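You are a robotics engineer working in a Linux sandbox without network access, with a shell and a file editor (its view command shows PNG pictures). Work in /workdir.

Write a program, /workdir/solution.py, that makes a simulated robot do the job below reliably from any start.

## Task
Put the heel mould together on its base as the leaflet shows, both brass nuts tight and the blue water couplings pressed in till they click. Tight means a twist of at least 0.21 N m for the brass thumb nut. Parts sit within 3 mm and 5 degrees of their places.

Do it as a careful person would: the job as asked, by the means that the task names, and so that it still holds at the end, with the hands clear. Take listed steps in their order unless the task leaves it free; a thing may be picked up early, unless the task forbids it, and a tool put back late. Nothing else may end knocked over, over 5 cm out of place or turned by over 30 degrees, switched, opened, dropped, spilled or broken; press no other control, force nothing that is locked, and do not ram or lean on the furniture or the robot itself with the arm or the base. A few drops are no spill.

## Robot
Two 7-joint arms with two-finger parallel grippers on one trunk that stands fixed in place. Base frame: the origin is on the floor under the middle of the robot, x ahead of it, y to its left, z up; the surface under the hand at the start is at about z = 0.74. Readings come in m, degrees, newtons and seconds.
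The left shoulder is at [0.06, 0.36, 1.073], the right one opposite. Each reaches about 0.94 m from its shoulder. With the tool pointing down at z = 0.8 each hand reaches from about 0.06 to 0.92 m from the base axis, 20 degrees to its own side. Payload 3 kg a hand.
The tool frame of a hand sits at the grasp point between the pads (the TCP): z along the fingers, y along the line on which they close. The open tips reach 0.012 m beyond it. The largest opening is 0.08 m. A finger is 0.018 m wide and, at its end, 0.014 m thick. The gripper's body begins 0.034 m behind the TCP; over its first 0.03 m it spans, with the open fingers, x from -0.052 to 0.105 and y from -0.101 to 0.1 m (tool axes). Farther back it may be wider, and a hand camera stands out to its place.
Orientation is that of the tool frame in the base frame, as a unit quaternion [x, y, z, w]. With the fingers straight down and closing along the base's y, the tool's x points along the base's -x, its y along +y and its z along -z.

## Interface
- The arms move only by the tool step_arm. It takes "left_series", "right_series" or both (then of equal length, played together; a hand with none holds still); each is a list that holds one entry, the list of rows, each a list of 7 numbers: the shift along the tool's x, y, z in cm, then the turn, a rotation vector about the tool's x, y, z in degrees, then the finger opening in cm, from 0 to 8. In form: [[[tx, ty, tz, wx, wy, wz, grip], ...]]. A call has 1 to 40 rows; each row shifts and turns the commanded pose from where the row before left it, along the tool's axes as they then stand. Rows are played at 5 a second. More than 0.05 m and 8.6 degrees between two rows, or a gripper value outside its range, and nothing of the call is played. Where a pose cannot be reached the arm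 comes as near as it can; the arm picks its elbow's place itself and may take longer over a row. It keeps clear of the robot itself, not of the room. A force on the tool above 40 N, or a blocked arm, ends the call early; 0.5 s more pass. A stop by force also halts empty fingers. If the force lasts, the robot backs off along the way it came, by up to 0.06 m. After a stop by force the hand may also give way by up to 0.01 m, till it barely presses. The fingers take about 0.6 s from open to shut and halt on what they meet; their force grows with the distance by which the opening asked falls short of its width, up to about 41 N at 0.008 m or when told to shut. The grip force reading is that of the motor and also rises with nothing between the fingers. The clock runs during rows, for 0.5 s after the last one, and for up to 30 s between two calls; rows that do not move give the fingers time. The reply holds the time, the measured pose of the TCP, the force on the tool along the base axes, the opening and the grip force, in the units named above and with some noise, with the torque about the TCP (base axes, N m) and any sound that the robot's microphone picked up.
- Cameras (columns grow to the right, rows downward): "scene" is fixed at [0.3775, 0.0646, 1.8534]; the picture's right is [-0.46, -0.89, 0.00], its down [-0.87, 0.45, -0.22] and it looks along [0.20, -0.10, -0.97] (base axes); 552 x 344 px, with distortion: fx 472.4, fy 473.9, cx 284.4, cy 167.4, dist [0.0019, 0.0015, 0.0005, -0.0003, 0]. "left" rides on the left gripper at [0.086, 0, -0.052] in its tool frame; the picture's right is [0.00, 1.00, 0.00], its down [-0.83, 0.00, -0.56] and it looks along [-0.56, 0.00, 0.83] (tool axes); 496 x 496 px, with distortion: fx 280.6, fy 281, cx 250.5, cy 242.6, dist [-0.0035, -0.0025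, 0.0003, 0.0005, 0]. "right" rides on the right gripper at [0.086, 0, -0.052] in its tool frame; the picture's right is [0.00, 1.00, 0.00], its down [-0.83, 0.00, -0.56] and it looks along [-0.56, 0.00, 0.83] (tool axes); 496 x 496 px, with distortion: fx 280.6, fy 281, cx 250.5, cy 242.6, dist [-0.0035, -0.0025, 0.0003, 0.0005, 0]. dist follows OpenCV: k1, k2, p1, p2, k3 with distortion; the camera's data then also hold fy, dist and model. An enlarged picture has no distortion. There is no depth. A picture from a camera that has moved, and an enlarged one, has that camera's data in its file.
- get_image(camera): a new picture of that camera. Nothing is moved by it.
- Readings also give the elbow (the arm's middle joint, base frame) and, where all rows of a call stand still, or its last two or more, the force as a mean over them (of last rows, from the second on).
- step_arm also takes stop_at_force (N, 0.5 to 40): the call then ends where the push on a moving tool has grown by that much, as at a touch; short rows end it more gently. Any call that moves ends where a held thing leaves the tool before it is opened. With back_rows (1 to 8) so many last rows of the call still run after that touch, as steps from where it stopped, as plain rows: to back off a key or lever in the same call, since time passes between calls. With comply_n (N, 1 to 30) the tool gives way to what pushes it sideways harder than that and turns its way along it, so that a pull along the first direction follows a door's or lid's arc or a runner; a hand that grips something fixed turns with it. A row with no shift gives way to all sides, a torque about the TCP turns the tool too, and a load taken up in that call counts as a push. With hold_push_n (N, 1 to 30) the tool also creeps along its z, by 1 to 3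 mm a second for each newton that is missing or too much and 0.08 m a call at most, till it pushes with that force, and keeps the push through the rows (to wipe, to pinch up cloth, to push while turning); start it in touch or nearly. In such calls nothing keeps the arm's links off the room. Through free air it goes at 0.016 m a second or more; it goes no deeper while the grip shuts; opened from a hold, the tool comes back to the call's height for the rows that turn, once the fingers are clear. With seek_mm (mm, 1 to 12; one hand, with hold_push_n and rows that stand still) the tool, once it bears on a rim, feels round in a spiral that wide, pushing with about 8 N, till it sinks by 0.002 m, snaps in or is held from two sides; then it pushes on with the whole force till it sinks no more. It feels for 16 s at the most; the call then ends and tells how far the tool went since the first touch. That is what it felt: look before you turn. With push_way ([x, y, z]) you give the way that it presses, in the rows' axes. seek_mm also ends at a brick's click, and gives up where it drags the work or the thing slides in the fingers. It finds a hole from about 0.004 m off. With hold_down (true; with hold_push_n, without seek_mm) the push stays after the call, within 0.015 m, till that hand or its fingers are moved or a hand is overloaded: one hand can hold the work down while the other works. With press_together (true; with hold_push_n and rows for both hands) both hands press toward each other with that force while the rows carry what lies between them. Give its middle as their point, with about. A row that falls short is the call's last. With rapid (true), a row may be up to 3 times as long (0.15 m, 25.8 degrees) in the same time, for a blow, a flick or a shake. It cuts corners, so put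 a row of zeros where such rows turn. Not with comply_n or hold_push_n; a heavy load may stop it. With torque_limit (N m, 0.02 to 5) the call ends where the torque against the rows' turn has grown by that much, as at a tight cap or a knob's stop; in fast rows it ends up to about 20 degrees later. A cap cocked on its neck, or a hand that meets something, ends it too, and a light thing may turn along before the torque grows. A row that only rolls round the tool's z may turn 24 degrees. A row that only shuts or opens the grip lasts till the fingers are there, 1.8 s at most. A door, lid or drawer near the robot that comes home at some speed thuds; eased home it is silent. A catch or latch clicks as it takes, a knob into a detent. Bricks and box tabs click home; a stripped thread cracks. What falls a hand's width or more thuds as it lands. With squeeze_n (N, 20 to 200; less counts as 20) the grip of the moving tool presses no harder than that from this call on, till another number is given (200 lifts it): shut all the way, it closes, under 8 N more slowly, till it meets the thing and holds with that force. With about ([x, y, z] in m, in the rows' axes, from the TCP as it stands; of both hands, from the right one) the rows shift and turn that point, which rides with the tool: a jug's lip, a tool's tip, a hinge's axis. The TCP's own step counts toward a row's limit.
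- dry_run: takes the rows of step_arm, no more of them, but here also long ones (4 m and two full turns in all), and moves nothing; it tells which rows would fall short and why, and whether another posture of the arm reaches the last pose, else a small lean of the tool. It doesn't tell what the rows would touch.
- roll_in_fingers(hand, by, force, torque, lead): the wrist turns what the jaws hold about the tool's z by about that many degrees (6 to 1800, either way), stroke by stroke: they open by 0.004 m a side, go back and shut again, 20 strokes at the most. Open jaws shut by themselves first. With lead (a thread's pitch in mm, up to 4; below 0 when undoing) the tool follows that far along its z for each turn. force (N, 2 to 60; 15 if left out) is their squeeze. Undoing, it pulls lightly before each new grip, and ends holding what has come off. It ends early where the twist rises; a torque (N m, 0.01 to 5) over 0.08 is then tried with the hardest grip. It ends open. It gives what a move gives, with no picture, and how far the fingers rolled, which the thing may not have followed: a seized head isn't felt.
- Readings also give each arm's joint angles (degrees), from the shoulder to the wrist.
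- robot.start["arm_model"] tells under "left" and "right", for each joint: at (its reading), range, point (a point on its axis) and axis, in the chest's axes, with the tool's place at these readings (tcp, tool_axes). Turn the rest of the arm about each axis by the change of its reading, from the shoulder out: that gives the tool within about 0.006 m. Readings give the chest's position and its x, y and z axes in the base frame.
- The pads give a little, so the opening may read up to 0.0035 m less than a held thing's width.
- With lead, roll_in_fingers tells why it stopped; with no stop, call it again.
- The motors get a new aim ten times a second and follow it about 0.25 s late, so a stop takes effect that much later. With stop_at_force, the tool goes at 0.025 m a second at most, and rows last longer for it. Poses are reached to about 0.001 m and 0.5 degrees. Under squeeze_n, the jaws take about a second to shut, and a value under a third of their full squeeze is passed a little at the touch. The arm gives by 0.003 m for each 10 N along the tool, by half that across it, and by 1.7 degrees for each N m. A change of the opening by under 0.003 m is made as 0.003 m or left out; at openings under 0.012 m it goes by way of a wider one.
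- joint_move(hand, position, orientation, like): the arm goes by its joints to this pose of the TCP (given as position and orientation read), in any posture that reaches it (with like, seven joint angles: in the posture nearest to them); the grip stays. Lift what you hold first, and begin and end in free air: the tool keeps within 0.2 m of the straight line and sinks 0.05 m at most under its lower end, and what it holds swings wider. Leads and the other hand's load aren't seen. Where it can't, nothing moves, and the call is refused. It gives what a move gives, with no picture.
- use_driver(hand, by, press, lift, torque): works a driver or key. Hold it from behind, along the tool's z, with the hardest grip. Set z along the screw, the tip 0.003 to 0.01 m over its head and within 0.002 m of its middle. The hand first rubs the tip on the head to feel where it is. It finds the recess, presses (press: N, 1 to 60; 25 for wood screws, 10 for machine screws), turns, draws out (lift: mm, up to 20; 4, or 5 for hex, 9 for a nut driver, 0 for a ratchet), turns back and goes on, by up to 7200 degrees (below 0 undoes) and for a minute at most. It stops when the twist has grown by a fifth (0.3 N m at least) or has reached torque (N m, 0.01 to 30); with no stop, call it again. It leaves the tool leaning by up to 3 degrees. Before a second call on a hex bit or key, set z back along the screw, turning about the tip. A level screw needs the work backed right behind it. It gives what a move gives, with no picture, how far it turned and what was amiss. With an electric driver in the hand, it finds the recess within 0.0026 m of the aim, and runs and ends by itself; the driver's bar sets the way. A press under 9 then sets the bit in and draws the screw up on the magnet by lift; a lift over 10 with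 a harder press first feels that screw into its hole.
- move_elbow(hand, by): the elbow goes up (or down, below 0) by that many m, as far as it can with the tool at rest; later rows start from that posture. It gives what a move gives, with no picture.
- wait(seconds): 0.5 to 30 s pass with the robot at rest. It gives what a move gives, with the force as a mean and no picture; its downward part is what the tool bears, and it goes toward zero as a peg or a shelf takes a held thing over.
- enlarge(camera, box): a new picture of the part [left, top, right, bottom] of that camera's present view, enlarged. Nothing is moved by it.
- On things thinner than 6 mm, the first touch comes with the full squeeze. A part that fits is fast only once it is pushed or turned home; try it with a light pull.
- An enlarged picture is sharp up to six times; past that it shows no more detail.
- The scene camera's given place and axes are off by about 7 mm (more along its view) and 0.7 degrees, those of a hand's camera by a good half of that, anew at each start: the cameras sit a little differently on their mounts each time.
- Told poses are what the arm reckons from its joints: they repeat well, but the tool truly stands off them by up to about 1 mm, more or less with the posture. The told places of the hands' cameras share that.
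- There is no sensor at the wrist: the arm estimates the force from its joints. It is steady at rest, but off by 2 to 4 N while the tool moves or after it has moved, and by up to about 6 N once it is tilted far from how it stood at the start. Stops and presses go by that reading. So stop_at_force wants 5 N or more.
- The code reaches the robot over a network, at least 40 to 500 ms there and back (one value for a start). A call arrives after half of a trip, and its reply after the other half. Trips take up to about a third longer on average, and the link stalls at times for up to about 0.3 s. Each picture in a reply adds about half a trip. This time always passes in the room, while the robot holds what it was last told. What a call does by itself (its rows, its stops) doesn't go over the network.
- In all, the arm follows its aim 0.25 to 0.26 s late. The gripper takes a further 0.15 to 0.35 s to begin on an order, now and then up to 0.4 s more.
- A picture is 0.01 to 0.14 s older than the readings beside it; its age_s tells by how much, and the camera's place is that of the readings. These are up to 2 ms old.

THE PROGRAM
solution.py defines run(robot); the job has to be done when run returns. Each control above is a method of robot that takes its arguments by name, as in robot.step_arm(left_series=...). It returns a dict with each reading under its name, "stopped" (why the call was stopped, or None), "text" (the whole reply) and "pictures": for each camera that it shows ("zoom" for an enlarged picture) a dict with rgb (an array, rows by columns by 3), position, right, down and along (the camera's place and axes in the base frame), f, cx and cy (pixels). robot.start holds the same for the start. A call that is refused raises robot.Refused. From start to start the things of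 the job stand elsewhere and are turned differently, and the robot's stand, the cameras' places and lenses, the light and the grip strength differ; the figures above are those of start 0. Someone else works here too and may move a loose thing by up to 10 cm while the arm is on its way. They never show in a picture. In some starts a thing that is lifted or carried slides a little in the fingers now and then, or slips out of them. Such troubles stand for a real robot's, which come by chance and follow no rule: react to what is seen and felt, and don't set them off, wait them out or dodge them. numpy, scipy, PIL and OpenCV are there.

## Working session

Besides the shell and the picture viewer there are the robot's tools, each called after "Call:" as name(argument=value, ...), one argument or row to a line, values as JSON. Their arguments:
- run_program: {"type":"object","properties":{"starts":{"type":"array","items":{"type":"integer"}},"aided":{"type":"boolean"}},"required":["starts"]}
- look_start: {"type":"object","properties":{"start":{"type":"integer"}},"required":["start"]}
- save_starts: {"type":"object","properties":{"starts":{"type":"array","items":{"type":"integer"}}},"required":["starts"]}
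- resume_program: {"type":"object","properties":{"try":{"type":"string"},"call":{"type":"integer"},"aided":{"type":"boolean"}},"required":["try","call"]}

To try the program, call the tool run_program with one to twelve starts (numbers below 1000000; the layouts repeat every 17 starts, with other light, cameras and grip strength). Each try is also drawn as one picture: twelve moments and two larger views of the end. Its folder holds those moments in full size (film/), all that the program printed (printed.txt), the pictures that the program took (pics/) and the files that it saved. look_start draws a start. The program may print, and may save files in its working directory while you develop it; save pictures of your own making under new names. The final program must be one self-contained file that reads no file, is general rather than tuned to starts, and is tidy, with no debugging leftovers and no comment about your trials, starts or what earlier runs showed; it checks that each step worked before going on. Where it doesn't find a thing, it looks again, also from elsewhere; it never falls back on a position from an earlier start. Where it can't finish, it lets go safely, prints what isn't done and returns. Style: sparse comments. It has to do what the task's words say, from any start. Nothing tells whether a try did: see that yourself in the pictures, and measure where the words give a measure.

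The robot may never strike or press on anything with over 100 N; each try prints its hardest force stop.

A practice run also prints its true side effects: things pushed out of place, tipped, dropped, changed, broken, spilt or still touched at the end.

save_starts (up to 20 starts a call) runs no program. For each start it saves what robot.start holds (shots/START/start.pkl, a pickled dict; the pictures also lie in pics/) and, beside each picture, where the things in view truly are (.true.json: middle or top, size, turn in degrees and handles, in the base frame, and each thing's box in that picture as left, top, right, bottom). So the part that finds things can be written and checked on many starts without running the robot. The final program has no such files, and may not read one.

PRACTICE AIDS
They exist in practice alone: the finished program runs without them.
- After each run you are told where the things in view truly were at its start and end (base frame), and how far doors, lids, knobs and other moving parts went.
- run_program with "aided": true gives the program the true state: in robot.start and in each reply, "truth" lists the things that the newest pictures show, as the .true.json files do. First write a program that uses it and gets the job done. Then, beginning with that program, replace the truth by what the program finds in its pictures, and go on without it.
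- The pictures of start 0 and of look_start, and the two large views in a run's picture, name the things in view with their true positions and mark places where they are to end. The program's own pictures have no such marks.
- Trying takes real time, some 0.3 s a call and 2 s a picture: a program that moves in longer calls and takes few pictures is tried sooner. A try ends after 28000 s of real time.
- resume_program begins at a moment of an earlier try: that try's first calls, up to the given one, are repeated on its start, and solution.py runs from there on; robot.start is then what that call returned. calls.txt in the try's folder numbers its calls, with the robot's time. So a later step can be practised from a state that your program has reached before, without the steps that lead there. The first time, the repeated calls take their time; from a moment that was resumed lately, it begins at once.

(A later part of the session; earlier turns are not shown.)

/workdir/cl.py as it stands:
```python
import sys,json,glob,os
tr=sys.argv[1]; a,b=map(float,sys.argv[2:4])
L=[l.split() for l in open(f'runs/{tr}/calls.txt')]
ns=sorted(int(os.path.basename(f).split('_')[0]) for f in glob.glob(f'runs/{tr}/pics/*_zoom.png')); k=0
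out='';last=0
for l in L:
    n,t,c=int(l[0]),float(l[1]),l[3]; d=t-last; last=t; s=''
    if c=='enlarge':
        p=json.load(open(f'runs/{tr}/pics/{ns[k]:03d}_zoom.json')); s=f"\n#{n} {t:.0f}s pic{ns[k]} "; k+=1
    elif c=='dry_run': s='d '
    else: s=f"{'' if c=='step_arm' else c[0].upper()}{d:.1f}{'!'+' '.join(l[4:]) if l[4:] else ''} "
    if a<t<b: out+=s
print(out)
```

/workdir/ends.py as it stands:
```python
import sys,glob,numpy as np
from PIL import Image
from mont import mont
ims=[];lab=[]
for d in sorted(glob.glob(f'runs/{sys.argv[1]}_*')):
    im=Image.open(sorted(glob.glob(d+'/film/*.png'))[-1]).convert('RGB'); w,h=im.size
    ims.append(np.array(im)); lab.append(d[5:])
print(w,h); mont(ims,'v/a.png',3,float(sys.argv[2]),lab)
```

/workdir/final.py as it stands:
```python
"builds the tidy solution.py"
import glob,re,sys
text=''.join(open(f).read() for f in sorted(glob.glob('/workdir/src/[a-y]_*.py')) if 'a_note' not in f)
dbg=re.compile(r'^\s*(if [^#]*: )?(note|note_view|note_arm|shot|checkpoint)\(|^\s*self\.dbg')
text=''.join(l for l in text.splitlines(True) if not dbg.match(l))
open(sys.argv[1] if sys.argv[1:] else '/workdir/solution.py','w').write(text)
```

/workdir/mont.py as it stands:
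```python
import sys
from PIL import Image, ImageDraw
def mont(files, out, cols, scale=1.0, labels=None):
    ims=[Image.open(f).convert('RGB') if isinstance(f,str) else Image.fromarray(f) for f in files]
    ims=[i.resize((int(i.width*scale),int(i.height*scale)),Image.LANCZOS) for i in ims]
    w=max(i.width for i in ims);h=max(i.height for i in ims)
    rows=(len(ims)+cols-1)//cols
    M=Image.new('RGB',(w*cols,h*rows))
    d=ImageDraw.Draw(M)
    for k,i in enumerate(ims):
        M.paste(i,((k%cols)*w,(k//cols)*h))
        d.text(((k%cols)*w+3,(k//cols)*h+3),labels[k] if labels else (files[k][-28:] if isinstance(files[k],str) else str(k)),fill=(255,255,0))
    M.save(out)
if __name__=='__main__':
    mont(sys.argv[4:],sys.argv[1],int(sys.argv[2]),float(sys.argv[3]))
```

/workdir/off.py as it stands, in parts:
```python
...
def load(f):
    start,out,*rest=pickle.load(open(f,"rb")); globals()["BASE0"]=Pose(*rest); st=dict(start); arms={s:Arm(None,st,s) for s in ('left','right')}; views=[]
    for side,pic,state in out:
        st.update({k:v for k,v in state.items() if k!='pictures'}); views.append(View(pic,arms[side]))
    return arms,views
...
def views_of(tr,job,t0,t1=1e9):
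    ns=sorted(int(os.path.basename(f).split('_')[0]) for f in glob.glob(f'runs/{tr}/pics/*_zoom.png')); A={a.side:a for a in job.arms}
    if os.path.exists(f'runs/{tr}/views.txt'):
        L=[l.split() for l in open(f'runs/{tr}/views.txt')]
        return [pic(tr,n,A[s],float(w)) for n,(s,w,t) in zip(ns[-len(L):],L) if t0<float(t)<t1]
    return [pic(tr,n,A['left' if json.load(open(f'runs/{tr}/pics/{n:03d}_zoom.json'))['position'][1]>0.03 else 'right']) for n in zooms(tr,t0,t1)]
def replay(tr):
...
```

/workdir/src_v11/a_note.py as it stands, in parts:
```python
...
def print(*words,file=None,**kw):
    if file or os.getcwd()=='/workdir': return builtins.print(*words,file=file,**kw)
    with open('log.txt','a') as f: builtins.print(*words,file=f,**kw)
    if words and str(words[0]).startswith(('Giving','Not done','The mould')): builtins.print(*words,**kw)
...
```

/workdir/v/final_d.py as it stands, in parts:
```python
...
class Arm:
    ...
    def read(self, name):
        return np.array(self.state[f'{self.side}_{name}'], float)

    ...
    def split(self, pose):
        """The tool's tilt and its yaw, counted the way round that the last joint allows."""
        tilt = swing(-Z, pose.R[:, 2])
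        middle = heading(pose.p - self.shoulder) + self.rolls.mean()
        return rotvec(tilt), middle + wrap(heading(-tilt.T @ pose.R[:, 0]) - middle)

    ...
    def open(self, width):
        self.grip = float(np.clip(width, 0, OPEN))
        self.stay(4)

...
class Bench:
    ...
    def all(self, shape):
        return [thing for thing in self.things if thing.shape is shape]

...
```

```bash
cd /workdir && python3 final.py && cp solution.py v/final_d.py && python3 unused.py solution.py; awk 'length>140' solution.py; wc -l solution.py; grep -nE "note\(|shot\(|checkpoint|open\(.*'|pickle|dbg" solution.py; diff v/final_c.py solution.py
```

```text
unused def run
unused local scan total
2350 solution.py
3a4
> import copy
826c827
<         self.fast, self.done, self.high, self.tries = False, False, 0.0, 0
---
>         self.fast, self.done, self.high, self.tries, self.hemmed = False, False, 0.0, 0, None
1197a1199,1206
>     def foreseen(self, thing):
>         """The table when the last of a kind of part is due: the mould built that far, and no other part left loose."""
>         later, last = copy.copy(self), max(i for i, step in enumerate(STEPS) if step[0].shape is thing.shape)
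>         later.things = [t for t in self.things if t is thing or t.shape in (BASE, LEAFLET, RACK)]
>         for slot in itertools.chain(*STEPS[:last + 1]):
>             later.add(slot.shape, later.place_of(slot))
>         return later
> 
1538,1540c1547,1557
<     def drags(self, thing):
<         """Ways to draw a part out of a tight place, with the shut fingertips pressed on its top; the plate also away from the mould."""
<         skin, around = thing.pose(thing.shape.skin), self.bench.relief(thing)
---
>     def hemmed_in(self, thing):
>         """Whether the mould, as it grows, would leave no good grip on a part."""
>         if thing.hemmed is None:
>             batches = Planner(self.bench.foreseen(thing), self.arms).grips(thing)
>             thing.hemmed = self.bench.by_mould(thing.middle) and not any((grips.cost < 6).any() for grips in batches)
>         return thing.hemmed
> 
>     def ways_out(self, thing, around):
>         """Shifts that give a part more room, the best of each direction and length, with that gain. The plate is also
>         better off away from the mould, and another part along it, on the side of the nearer arm."""
>         skin, base, ways = thing.pose(thing.shape.skin[:200]), self.bench.base.pose, square(32, 2)
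1542,1544c1559,1561
<         ways = square(32, 2)
<         along = np.array([room[around.cells(skin[:200] + share * ways[:, None])] for share in np.linspace(0, 1, 7)]).clip(0, 30)
<         gain = along[-1].min(1) + along[-1].mean(1) - along[0].min() - along[0].mean() - np.linalg.norm(ways, axis=1) / 0.02
---
>         along = np.array([room[around.cells(skin + share * ways[:, None])] for share in np.linspace(0, 1, 7)]).clip(0, 30)
>         lengths = np.linalg.norm(ways, axis=1)
>         gain = along[-1].min(1) + along[-1].mean(1) - along[0].min() - along[0].mean() - lengths / 0.02
1546d1562
<             base = self.bench.base.pose
1547a1564,1565
>         elif self.bench.by_mould(thing.middle) and thing.height < 2:
>             gain += np.sign(thing.middle[1]) * ways @ base.R[:, 1] / 0.006
1549c1567,1573
<         way, crest = ways[gain.argmax()], skin[skin[:, 2] > skin[:, 2].max() - MM]
---
>         kinds = np.round(np.arctan2(ways[:, 1], ways[:, 0]) * 4 / np.pi) % 8 + 8 * (lengths > 0.016)
>         return [(gain[i], ways[i]) for i in ((gain * (kinds == kind)).argmax() for kind in range(16)) if gain[i] > 1.5]
> 
>     def drags(self, thing):
>         """Ways to draw a part out of a tight place, with the shut fingertips pressed on its top."""
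>         skin, around, cloud = thing.pose(thing.shape.skin), self.bench.relief(thing), np.vstack([fingers(0), PALM])
>         crest, starts, found = skin[skin[:, 2] > skin[:, 2].max() - MM], [], []
1551,1552c1575,1576
<         crests, starts, costs = np.unique(crest[np.linalg.norm(crest - marks[:, None], axis=2).argmin(1)], axis=0), [], []
<         for point, yaw, lean in itertools.product(crests, range(0, 360, 15), (0, 20, -20, 35, -35, 46, -46)):
---
>         crests = np.unique(crest[np.linalg.norm(crest - marks[:, None], axis=2).argmin(1)], axis=0)
>         for point, yaw, lean in itertools.product(crests, range(0, 360, 15), (0, 12, -12, 20, -20, 35, -35, 46, -46)):
1555,1562c1579,1589
<                 starts.append(Pose(R, point - R @ tip))
<                 costs.append(abs(lean) / 10 + np.linalg.norm(point - marks[0]) / 0.005 - R @ tip @ unit(way) / 0.01)
<         (R, p), found = stacked(starts), []
<         for arm in self.arms if gain.max() > 1.5 else ():
<             cost = costs + reach_cost(arm, R, p, around)
<             for share in (0, 0.5, 1):
<                 cost = crowding(np.vstack([fingers(0), PALM]), R, p + share * way, around, cost)
<             found += [Pull(cost[i], arm, 0, starts[i], starts[i].shifted(way - 3 * MM * Z)) for i in np.flatnonzero(cost < np.inf)]
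---
>                 starts.append((R, point - R @ tip, R @ tip, abs(lean) / 10 + np.linalg.norm(point - marks[0]) / 0.005))
>         R, p, tips, costs = map(np.array, zip(*starts))
>         for arm in self.arms:
>             first = crowding(cloud, R, p, around, costs + reach_cost(arm, R, p, around) + self.grudge(R, p))
>             for gain, way in self.ways_out(thing, around):
>                 cost = first + reach_cost(arm, R, p + way, around) - tips @ unit(way) / 0.01 - gain / 2
>                 for share in (0.5, 1):
>                     cost = crowding(cloud, R, p + share * way, around, cost)
>                 i = cost.argmin()
>                 if cost[i] < np.inf:
>                     found.append(Pull(cost[i], arm, 0, Pose(R[i], p[i]), Pose(R[i], p[i] + way - 3 * MM * Z)))
1591c1618
<                 total = np.array(cost)
---
>                 total = np.array(cost) + self.grudge(Rs, stops[:, 0])
1949c1976
<         thing.pose, self.held = pose, None
---
>         thing.pose, thing.hemmed, self.held = pose, False, None
2186a2214,2220
>     def drag(self, thing, pulls):
>         try:
>             self.worker.pull(thing, pulls[0])
>         except Trouble as trouble:
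>             self.planner.failed.append((pulls[0].start, 0.5 if isinstance(trouble, Mishap) else 3))
>             raise
> 
2213c2247
<             return self.worker.pull(thing, drags[0])
---
>             return self.drag(thing, drags)
2249c2283
<         self.worker.pull(plate, pulls[0]) if pulls else self.make_room(plate)
---
>         self.drag(plate, pulls) if pulls else self.make_room(plate)
2270c2304,2305
<         loose, strays = [thing for thing in bench.loose() if thing.shape is shape], bench.riders(bench.base)
---
>         loose = [thing for thing in bench.loose() if thing.shape is shape]
>         strays = bench.riders(bench.base) or [thing for thing in bench.loose() if self.planner.hemmed_in(thing)]
```

Call:
run_program(
  starts=[123,124,125,126,127,128],
)

```text
start 123: the program ran to its end; ended at 1851 s after 799 calls; force stops 1, the hardest at 40 N; side effects: none; picture: runs/065_start123/film.png
truly, at the start (base frame, m): mould cover plate middle [0.826, 0.102, 0.748], turned -93.0 degrees; core pin middle [0.699, -0.142, 0.758], turned -66.0 degrees; cavity block middle [0.618, 0.277, 0.766], turned 40.0 degrees; cavity block middle [0.548, 0.067, 0.766], turned -98.0 degrees; brass locking block middle [0.606, 0.116, 0.761], turned -2.0 degrees; seat core middle [0.524, 0.25, 0.748], turned -88.0 degrees; guide pillar middle [0.815, 0.335, 0.792], turned -90.0 degrees; copper sprue bush middle [0.71, 0.376, 0.756], turned 59.0 degrees; core pin middle [0.479, 0.18, 0.758], turned -57.0 degrees; cavity block middle [0.632, -0.173, 0.766], turned 6.0 degrees; cavity block middle [0.564, -0.197, 0.766], turned 10.0 degrees; brass locking block middle [0.577, -0.28, 0.761], turned -117.0 degrees; seat core middle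 [0.474, -0.101, 0.748], turned 55.0 degrees; guide pillar middle [0.832, -0.218, 0.792], turned -61.0 degrees; copper sprue bush middle [0.738, -0.006, 0.756], turned -17.0 degrees; brass thumb nut middle [0.752, 0.237, 0.749], turned -7.0 degrees
truly, at the end (base frame, m): mould cover plate middle [0.684, 0.056, 0.831], turned -90.0 degrees; cavity block middle [0.685, 0.102, 0.786], turned 90.0 degrees; cavity block middle [0.685, 0.073, 0.786], turned -90.0 degrees; brass locking block middle [0.685, 0.123, 0.781], turned 90.0 degrees; seat core middle [0.685, 0.023, 0.815], turned -67.0 degrees; guide pillar middle [0.685, 0.151, 0.794], turned -136.0 degrees; copper sprue bush middle [0.684, 0.023, 0.832], turned 88.0 degrees; core pin middle [0.685, 0.087, 0.764], turned -58.0 degrees; cavity block middle [0.685, 0.038, 0.786], turned 90.0 degrees; cavity block middle [0.685, 0.009, 0.786], turned -90.0 degrees; brass locking block middle [0.685, -0.013, 0.781], turned -90.0 degrees; guide pillar middle [0.685, -0.041, 0.794], turned -132.0 degrees; copper sprue bush middle [0.685, 0.088, 0.832], turned 14.0 degrees; brass thumb nut middle [0.685, -0.073, 0.845], turned 29.0 degrees; water coupling middle [0.684, -0.008, 0.846], turned -48.0 degrees; brass thumb nut middle [0.685, 0.183, 0.845], turned 7.0 degrees
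Retrying: the grip on the thumb nut failed
Retrying: the seat core slipped out
Retrying: the guide pillar slipped out
The mould is assembled.

start 124: the program ran to its end; ended at 1607 s after 665 calls; force stops 0; side effects: none; picture: runs/065_start124/film.png
truly, at the start (base frame, m): mould cover plate middle [0.772, -0.115, 0.748], turned -87.0 degrees; core pin middle [0.547, -0.096, 0.758], turned 161.0 degrees; cavity block middle [0.487, -0.03, 0.766], turned -82.0 degrees; cavity block middle [0.419, -0.117, 0.766], turned 109.0 degrees; brass locking block middle [0.556, 0.059, 0.761], turned -78.0 degrees; seat core middle [0.454, 0.049, 0.748], turned -152.0 degrees; guide pillar middle [0.695, 0.169, 0.792], turned -90.0 degrees; copper sprue bush middle [0.856, 0.133, 0.756], turned -9.0 degrees; core pin middle [0.678, 0.097, 0.758], turned -26.0 degrees; cavity block middle [0.425, -0.335, 0.766], turned -27.0 degrees; cavity block middle [0.506, -0.339, 0.766], turned -45.0 degrees; brass locking block middle [0.702, -0.291, 0.761], turned 157.0 degrees; seat core middle [0.504, -0.206, 0.748], turned -34.0 degrees; guide pillar middle [0.705, -0.467, 0.792], turned -110.0 degrees; copper sprue bush middle [0.564, -0.338, 0.756], turned 90.0 degrees; brass thumb nut middle [0.79, 0.11, 0.749], turned -74.0 degrees
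truly, at the end (base frame, m): mould cover plate middle [0.635, -0.145, 0.831], turned -90.0 degrees; cavity block middle [0.635, -0.127, 0.786], turned -90.0 degrees; brass locking block middle [0.635, -0.213, 0.781], turned -90.0 degrees; seat core middle [0.635, -0.112, 0.815], turned 58.0 degrees; guide pillar middle [0.635, -0.241, 0.794], turned 105.0 degrees; copper sprue bush middle [0.635, -0.177, 0.832], turned -54.0 degrees; core pin middle [0.635, -0.177, 0.764], turned -86.0 degrees; cavity block middle [0.635, -0.191, 0.786], turned -90.0 degrees; cavity block middle [0.635, -0.162, 0.786], turned 90.0 degrees; seat core middle [0.635, -0.177, 0.815], turned -33.0 degrees; guide pillar middle [0.635, -0.049, 0.794], turned 150.0 degrees; copper sprue bush middle [0.635, -0.113, 0.832], turned 119.0 degrees; brass thumb nut middle [0.635, -0.017, 0.845], turned -144.0 degrees; water coupling middle [0.635, -0.081, 0.846], turned 60.0 degrees; brass thumb nut middle [0.635, -0.273, 0.845], turned 118.0 degrees; water coupling middle [0.635, -0.209, 0.847], turned -9.0 degrees
The mould is assembled.

start 125: the program ran to its end; ended at 2417 s after 1176 calls; force stops 0; side effects: none; picture: runs/065_start125/film.png
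truly, at the start (base frame, m): mould cover plate middle [0.8, -0.053, 0.748], turned -91.0 degrees; core pin middle [0.575, 0.019, 0.758], turned -110.0 degrees; cavity block middle [0.524, -0.078, 0.766], turned -81.0 degrees; cavity block middle [0.606, 0.18, 0.766], turned -57.0 degrees; brass locking block middle [0.483, 0.133, 0.761], turned 115.0 degrees; seat core middle [0.486, 0.258, 0.748], turned -97.0 degrees; guide pillar middle [0.875, 0.269, 0.792], turned -89.0 degrees; copper sprue bush middle [0.801, 0.24, 0.762], turned -103.0 degrees; core pin middle [0.512, -0.032, 0.758], turned 4.0 degrees; cavity block middle [0.61, -0.278, 0.766], turned -99.0 degrees; cavity block middle [0.724, -0.178, 0.766], turned 105.0 degrees; brass locking block middle [0.74, -0.003, 0.761], turned 175.0 degrees; seat core middle [0.614, -0.192, 0.748], turned 121.0 degrees; guide pillar middle [0.815, -0.291, 0.792], turned -101.0 degrees; copper sprue bush middle [0.6, -0.065, 0.756], turned 31.0 degrees; brass thumb nut middle [0.459, 0.059, 0.749], turned -43.0 degrees
truly, at the end (base frame, m): mould cover plate middle [0.686, 0.005, 0.831], turned -90.0 degrees; core pin middle [0.685, 0.038, 0.764], turned -110.0 degrees; cavity block middle [0.685, 0.052, 0.786], turned 90.0 degrees; cavity block middle [0.685, 0.023, 0.786], turned -90.0 degrees; brass locking block middle [0.685, 0.073, 0.781], turned 90.0 degrees; seat core middle [0.685, 0.037, 0.815], turned -3.0 degrees; guide pillar middle [0.685, 0.101, 0.794], turned -89.0 degrees; copper sprue bush middle [0.805, 0.176, 0.756], turned 114.0 degrees; core pin middle [0.685, -0.027, 0.764], turned -147.0 degrees; cavity block middle [0.685, -0.041, 0.786], turned -90.0 degrees; cavity block middle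 [0.685, -0.012, 0.786], turned 90.0 degrees; brass locking block middle [0.685, -0.063, 0.781], turned 90.0 degrees; copper sprue bush middle [0.6, -0.065, 0.756], turned 31.0 degrees; brass thumb nut middle [0.685, -0.123, 0.845], turned 133.0 degrees; water coupling middle [0.474, 0.193, 0.748], turned 107.0 degrees; brass thumb nut middle [0.604, -0.377, 0.753], turned -103.0 degrees
Retrying: the guide pillar slipped out
Retrying: the thumb nut slipped out
Retrying: no grip is found on the thumb nut
Retrying: no grip is found on the thumb nut
Giving up: the thumb nut is not to be found
Not done: thumb nut at -128 mm, sprue bush at +32 mm, sprue bush at -32 mm, water coupling at +64 mm, water coupling at -64 mm

start 126: the program ran to its end; ended at 1682 s after 757 calls; force stops 0; side effects: none; picture: runs/065_start126/film.png
truly, at the start (base frame, m): mould cover plate middle [0.773, -0.176, 0.748], turned -89.0 degrees; core pin middle [0.523, 0.012, 0.758], turned -83.0 degrees; cavity block middle [0.449, -0.073, 0.766], turned 99.0 degrees; cavity block middle [0.368, -0.008, 0.766], turned -8.0 degrees; brass locking block middle [0.891, 0.145, 0.761], turned 94.0 degrees; seat core middle [0.522, 0.124, 0.748], turned -99.0 degrees; guide pillar middle [0.753, 0.182, 0.792], turned -90.0 degrees; copper sprue bush middle [0.694, -0.098, 0.756], turned 60.0 degrees; core pin middle [0.371, -0.208, 0.758], turned -80.0 degrees; cavity block middle [0.536, -0.303, 0.766], turned 145.0 degrees; cavity block middle [0.907, -0.435, 0.766], turned 73.0 degrees; brass locking block middle [0.475, -0.375, 0.761], turned 27.0 degrees; seat core middle [0.504, -0.161, 0.748], turned 16.0 degrees; guide pillar middle [0.81, -0.443, 0.792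], turned -91.0 degrees; copper sprue bush middle [0.712, -0.281, 0.756], turned -78.0 degrees; brass thumb nut middle [0.646, 0.057, 0.749], turned -128.0 degrees
truly, at the end (base frame, m): mould cover plate middle [0.634, -0.145, 0.831], turned -90.0 degrees; core pin middle [0.635, -0.113, 0.764], turned -83.0 degrees; cavity block middle [0.635, -0.162, 0.786], turned 90.0 degrees; cavity block middle [0.635, -0.191, 0.786], turned -90.0 degrees; brass locking block middle [0.635, -0.077, 0.781], turned -90.0 degrees; seat core middle [0.635, -0.176, 0.815], turned 6.0 degrees; guide pillar middle [0.635, -0.049, 0.794], turned -146.0 degrees; copper sprue bush middle [0.634, -0.113, 0.832], turned 119.0 degrees; cavity block middle [0.635, -0.127, 0.786], turned -90.0 degrees; cavity block middle [0.635, -0.098, 0.786], turned 90.0 degrees; brass locking block middle [0.635, -0.213, 0.781], turned 90.0 degrees; seat core middle [0.635, -0.112, 0.815], turned 31.0 degrees; guide pillar middle [0.635, -0.241, 0.794], turned 120.0 degrees; copper sprue bush middle [0.635, -0.177, 0.832], turned 72.0 degrees; brass thumb nut middle [0.635, -0.017, 0.845], turned -56.0 degrees; water coupling middle [0.634, -0.209, 0.846], turned -48.0 degrees
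The mould is assembled.

start 127: the program ran to its end; ended at 1999 s after 900 calls; force stops 0; side effects: none; picture: runs/065_start127/film.png
truly, at the start (base frame, m): mould cover plate middle [0.776, -0.067, 0.748], turned -88.0 degrees; core pin middle [0.715, -0.076, 0.758], turned 78.0 degrees; cavity block middle [0.399, -0.022, 0.766], turned -62.0 degrees; cavity block middle [0.612, 0.188, 0.766], turned 110.0 degrees; brass locking block middle [0.516, 0.204, 0.761], turned 140.0 degrees; seat core middle [0.316, 0.083, 0.748], turned -2.0 degrees; guide pillar middle [0.831, 0.235, 0.792], turned -93.0 degrees; copper sprue bush middle [0.633, -0.011, 0.762], turned -88.0 degrees; core pin middle [0.703, -0.177, 0.758], turned -59.0 degrees; cavity block middle [0.453, -0.155, 0.766], turned -54.0 degrees; cavity block middle [0.854, -0.359, 0.766], turned -100.0 degrees; brass locking block middle [0.71, -0.253, 0.761], turned 78.0 degrees; seat core middle [0.353, -0.212, 0.748], turned -114.0 degrees; guide pillar middle [0.732, -0.316, 0.792], turned -95.0 degrees; copper sprue bush middle [0.755, -0.395, 0.756], turned 17.0 degrees; brass thumb nut middle [0.494, 0.127, 0.749], turned -131.0 degrees
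truly, at the end (base frame, m): mould cover plate middle [0.636, -0.044, 0.831], turned -90.0 degrees; core pin middle [0.635, -0.013, 0.764], turned 76.0 degrees; cavity block middle [0.635, -0.027, 0.786], turned -90.0 degrees; cavity block middle [0.635, -0.062, 0.786], turned 90.0 degrees; brass locking block middle [0.635, 0.024, 0.781], turned 90.0 degrees; seat core middle [0.636, -0.012, 0.815], turned -2.0 degrees; guide pillar middle [0.635, 0.051, 0.794], turned -155.0 degrees; copper sprue bush middle [0.636, -0.077, 0.832], turned 152.0 degrees; core pin middle [0.635, -0.077, 0.764], turned 119.0 degrees; cavity block middle [0.635, -0.091, 0.786], turned -90.0 degrees; cavity block middle [0.635, 0.002, 0.786], turned 90.0 degrees; brass locking block middle [0.635, -0.113, 0.781], turned 90.0 degrees; seat core middle [0.635, -0.077, 0.815], turned -176.0 degrees; guide pillar middle [0.635, -0.141, 0.794], turned -119.0 degrees; copper sprue bush middle [0.636, -0.011, 0.832], turned -13.0 degrees; brass thumb nut middle [0.635, 0.083, 0.845], turned -135.0 degrees
Retrying: the core pin slipped out
Retrying: the cover plate slipped out
Retrying: the locking block slipped out
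Retrying: the seat core slipped out
Retrying: the thumb nut slipped out
The mould is assembled.

start 128: the program ran to its end; ended at 1897 s after 793 calls; force stops 0; side effects: none; picture: runs/065_start128/film.png
truly, at the start (base frame, m): mould cover plate middle [0.76, -0.045, 0.748], turned -90.0 degrees; core pin middle [0.793, -0.223, 0.758], turned -67.0 degrees; cavity block middle [0.456, 0.13, 0.766], turned -163.0 degrees; cavity block middle [0.478, -0.173, 0.766], turned 168.0 degrees; brass locking block middle [0.694, 0.07, 0.761], turned -166.0 degrees; seat core middle [0.589, 0.182, 0.748], turned 88.0 degrees; guide pillar middle [0.815, 0.234, 0.792], turned -83.0 degrees; copper sprue bush middle [0.577, 0.098, 0.756], turned -157.0 degrees; core pin middle [0.517, 0.01, 0.758], turned -37.0 degrees; cavity block middle [0.467, -0.074, 0.766], turned 82.0 degrees; cavity block middle [0.916, -0.327, 0.766], turned 40.0 degrees; brass locking block middle [0.555, -0.092, 0.761], turned 101.0 degrees; seat core middle [0.771, -0.377, 0.748], turned 125.0 degrees; guide pillar middle [0.755, -0.298, 0.792], turned -100.0 degrees; copper sprue bush middle [0.37, -0.217, 0.756], turned -71.0 degrees; brass thumb nut middle [0.577, 0.252, 0.749], turned 118.0 degrees
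truly, at the end (base frame, m): mould cover plate middle [0.635, -0.044, 0.831], turned -90.0 degrees; core pin middle [0.635, -0.012, 0.764], turned -127.0 degrees; cavity block middle [0.635, 0.002, 0.786], turned 90.0 degrees; cavity block middle [0.635, -0.027, 0.786], turned -90.0 degrees; brass locking block middle [0.635, -0.113, 0.781], turned 90.0 degrees; seat core middle [0.635, -0.013, 0.815], turned 28.0 degrees; guide pillar middle [0.635, 0.051, 0.794], turned -30.0 degrees; copper sprue bush middle [0.635, -0.077, 0.832], turned 24.0 degrees; core pin middle [0.635, -0.077, 0.764], turned 23.0 degrees; cavity block middle [0.635, -0.062, 0.786], turned 90.0 degrees; cavity block middle [0.635, -0.091, 0.786], turned -90.0 degrees; brass locking block middle [0.635, 0.024, 0.781], turned -90.0 degrees; seat core middle [0.635, -0.076, 0.815], turned 65.0 degrees; guide pillar middle [0.635, -0.141, 0.794], turned 119.0 degrees; copper sprue bush middle [0.635, -0.012, 0.832], turned -145.0 degrees; brass thumb nut middle [0.635, 0.083, 0.845], turned -92.0 degrees
Retrying: the move is out of reach
Retrying: the seat core is not where it was
The mould is assembled.
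```

```bash
cd /workdir; python3 cl.py 065_start125 1380 1750; ls runs/065_start125/film; python3 ends.py 065 0.8
```

```text
7.5 
#626 1383s pic681 d 8.3 
#629 1392s pic684 d 3.3 
#632 1399s pic687 d 7.0 
#635 1406s pic690 d 7.6 
#638 1415s pic693 d 8.3 
#641 1424s pic696 d 7.5 
#644 1432s pic700 d 3.3 
#647 1438s pic703 d 4.0 
#650 1443s pic706 d 3.1 
#653 1448s pic709 d 3.1 
#656 1451s pic712 d 4.7 
#659 1457s pic715 d 3.7 d 4.3 
#664 1467s pic720 
#665 1468s pic721 d 3.3 
#668 1472s pic724 
#669 1472s pic725 d 3.1 
#672 1476s pic728 
#673 1476s pic729 d 3.0 
#676 1480s pic732 
#677 1480s pic733 d 2.5 
#680 1483s pic736 
#681 1484s pic737 d 3.4 
#684 1488s pic740 
#685 1488s pic741 d 2.9 
#688 1492s pic744 
#689 1492s pic745 d 4.5 d 4.3 
#694 1502s pic750 
#695 1502s pic751 d 3.4 
#698 1506s pic754 
#699 1506s pic755 d 3.1 
#702 1510s pic759 
#703 1511s pic760 d 3.0 
#706 1514s pic763 
#707 1515s pic764 d 2.5 
#710 1518s pic767 
#711 1518s pic768 d 3.3 
#714 1522s pic771 
#715 1522s pic772 d 2.9 
#718 1526s pic775 
#719 1526s pic776 d 4.0 
#722 1541s pic779 d 4.8 d 5.4 
#727 1552s pic784 d 5.3 d 6.5 
#732 1564s pic789 d 3.2 
#735 1572s pic792 d 6.6 d 5.0 
#740 1584s pic797 d 4.9 d 5.0 M1.2 
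#746 1596s pic804 d 4.9 d 4.7 
#751 1608s pic809 d 4.7 d 5.3 
#756 1619s pic814 d 5.3 d 4.9 
#761 1630s pic819 d 5.0 d 3.8 
#766 1644s pic824 d 3.3 
#769 1648s pic827 d 6.1 
#772 1655s pic830 d 3.0 
#775 1661s pic833 d 4.5 
#778 1666s pic836 d 5.9 
#781 1672s pic839 d 6.9 
#784 1682s pic843 d 3.3 
#787 1686s pic846 d 6.8 
#790 1693s pic849 d 7.0 
#793 1703s pic852 d 7.0 
#796 1711s pic855 d 7.8 
#799 1719s pic858 d 4.1 d 4.5 
#804 1731s pic863 d 4.5 
#807 1736s pic866 d 2.9 
#810 1740s pic869 d 4.7 
#813 1745s pic872 d 2.9 
#816 1749s pic875 d 
00_0s.png
01_55s.png
02_110s.png
03_204s.png
04_326s.png
05_506s.png
06_784s.png
07_1043s.png
08_1354s.png
09_1590s.png
10_1962s.png
11_2417s.png
640 400
```

View /workdir/v/a.png

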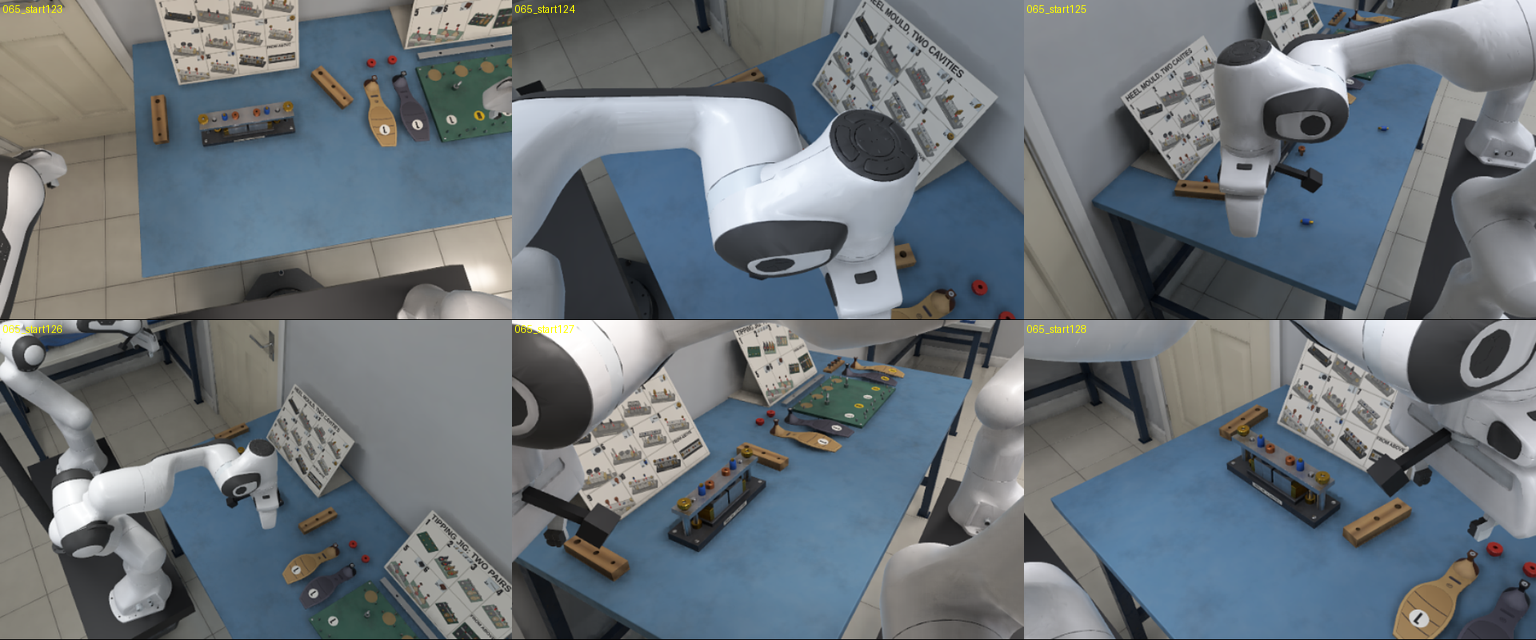

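```bash
cd /workdir && cat > t44.py <<'E'
exec(open('off.py').read())
P=np.array([.604,-.377,.753]); out=[]; tr='065_start125'
for f in sorted(glob.glob(f'runs/{tr}/pics/*_zoom.json'),key=lambda f:int(os.path.basename(f).split('_')[0])):
    p=json.load(open(f)); n=int(os.path.basename(f).split('_')[0]); q=np.array([p['right'],p['down'],p['along']])@(P-p['position'])
    u=np.array([p['cx'],p['cy']])+p['f']*q[:2]/q[2]
    if n>640 and q[2]>0 and (u>60).all() and (u<436).all(): out.append((p['f']/q[2],n,u,f))
print([(n,int(s)) for s,n,u,f in out])
ims=[]
for s,n,u,f in sorted(out,key=lambda o:-o[0])[:6]:
    im=np.array(Image.open(f[:-4]+'png').convert('RGB')); im=(255*(im/255.)**.75).astype(np.uint8); cv2.putText(im,str(n),(5,20),0,.7,(255,255,0),2); ims.append(im)
Image.fromarray(np.vstack([np.hstack(ims[:3]),np.hstack(ims[3:6])])).save('v/a.png')
E
python3 t44.py
```

```text
[(672, 1388), (675, 1859), (678, 4682), (681, 4651), (684, 4686), (687, 1497), (690, 1494), (693, 4711), (696, 4680), (700, 4696), (703, 1496), (706, 1515), (709, 4695), (712, 4640), (715, 4723), (759, 1546), (824, 4677), (827, 4422), (830, 4899), (843, 4903), (846, 5187), (849, 4580), (949, 1406), (952, 1813), (955, 1519), (964, 4541), (970, 4942), (982, 4808), (985, 5020), (988, 4666), (1042, 1547), (1190, 1400), (1194, 1819), (1197, 1519), (1215, 4862), (1218, 4186), (1221, 4707)]
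```

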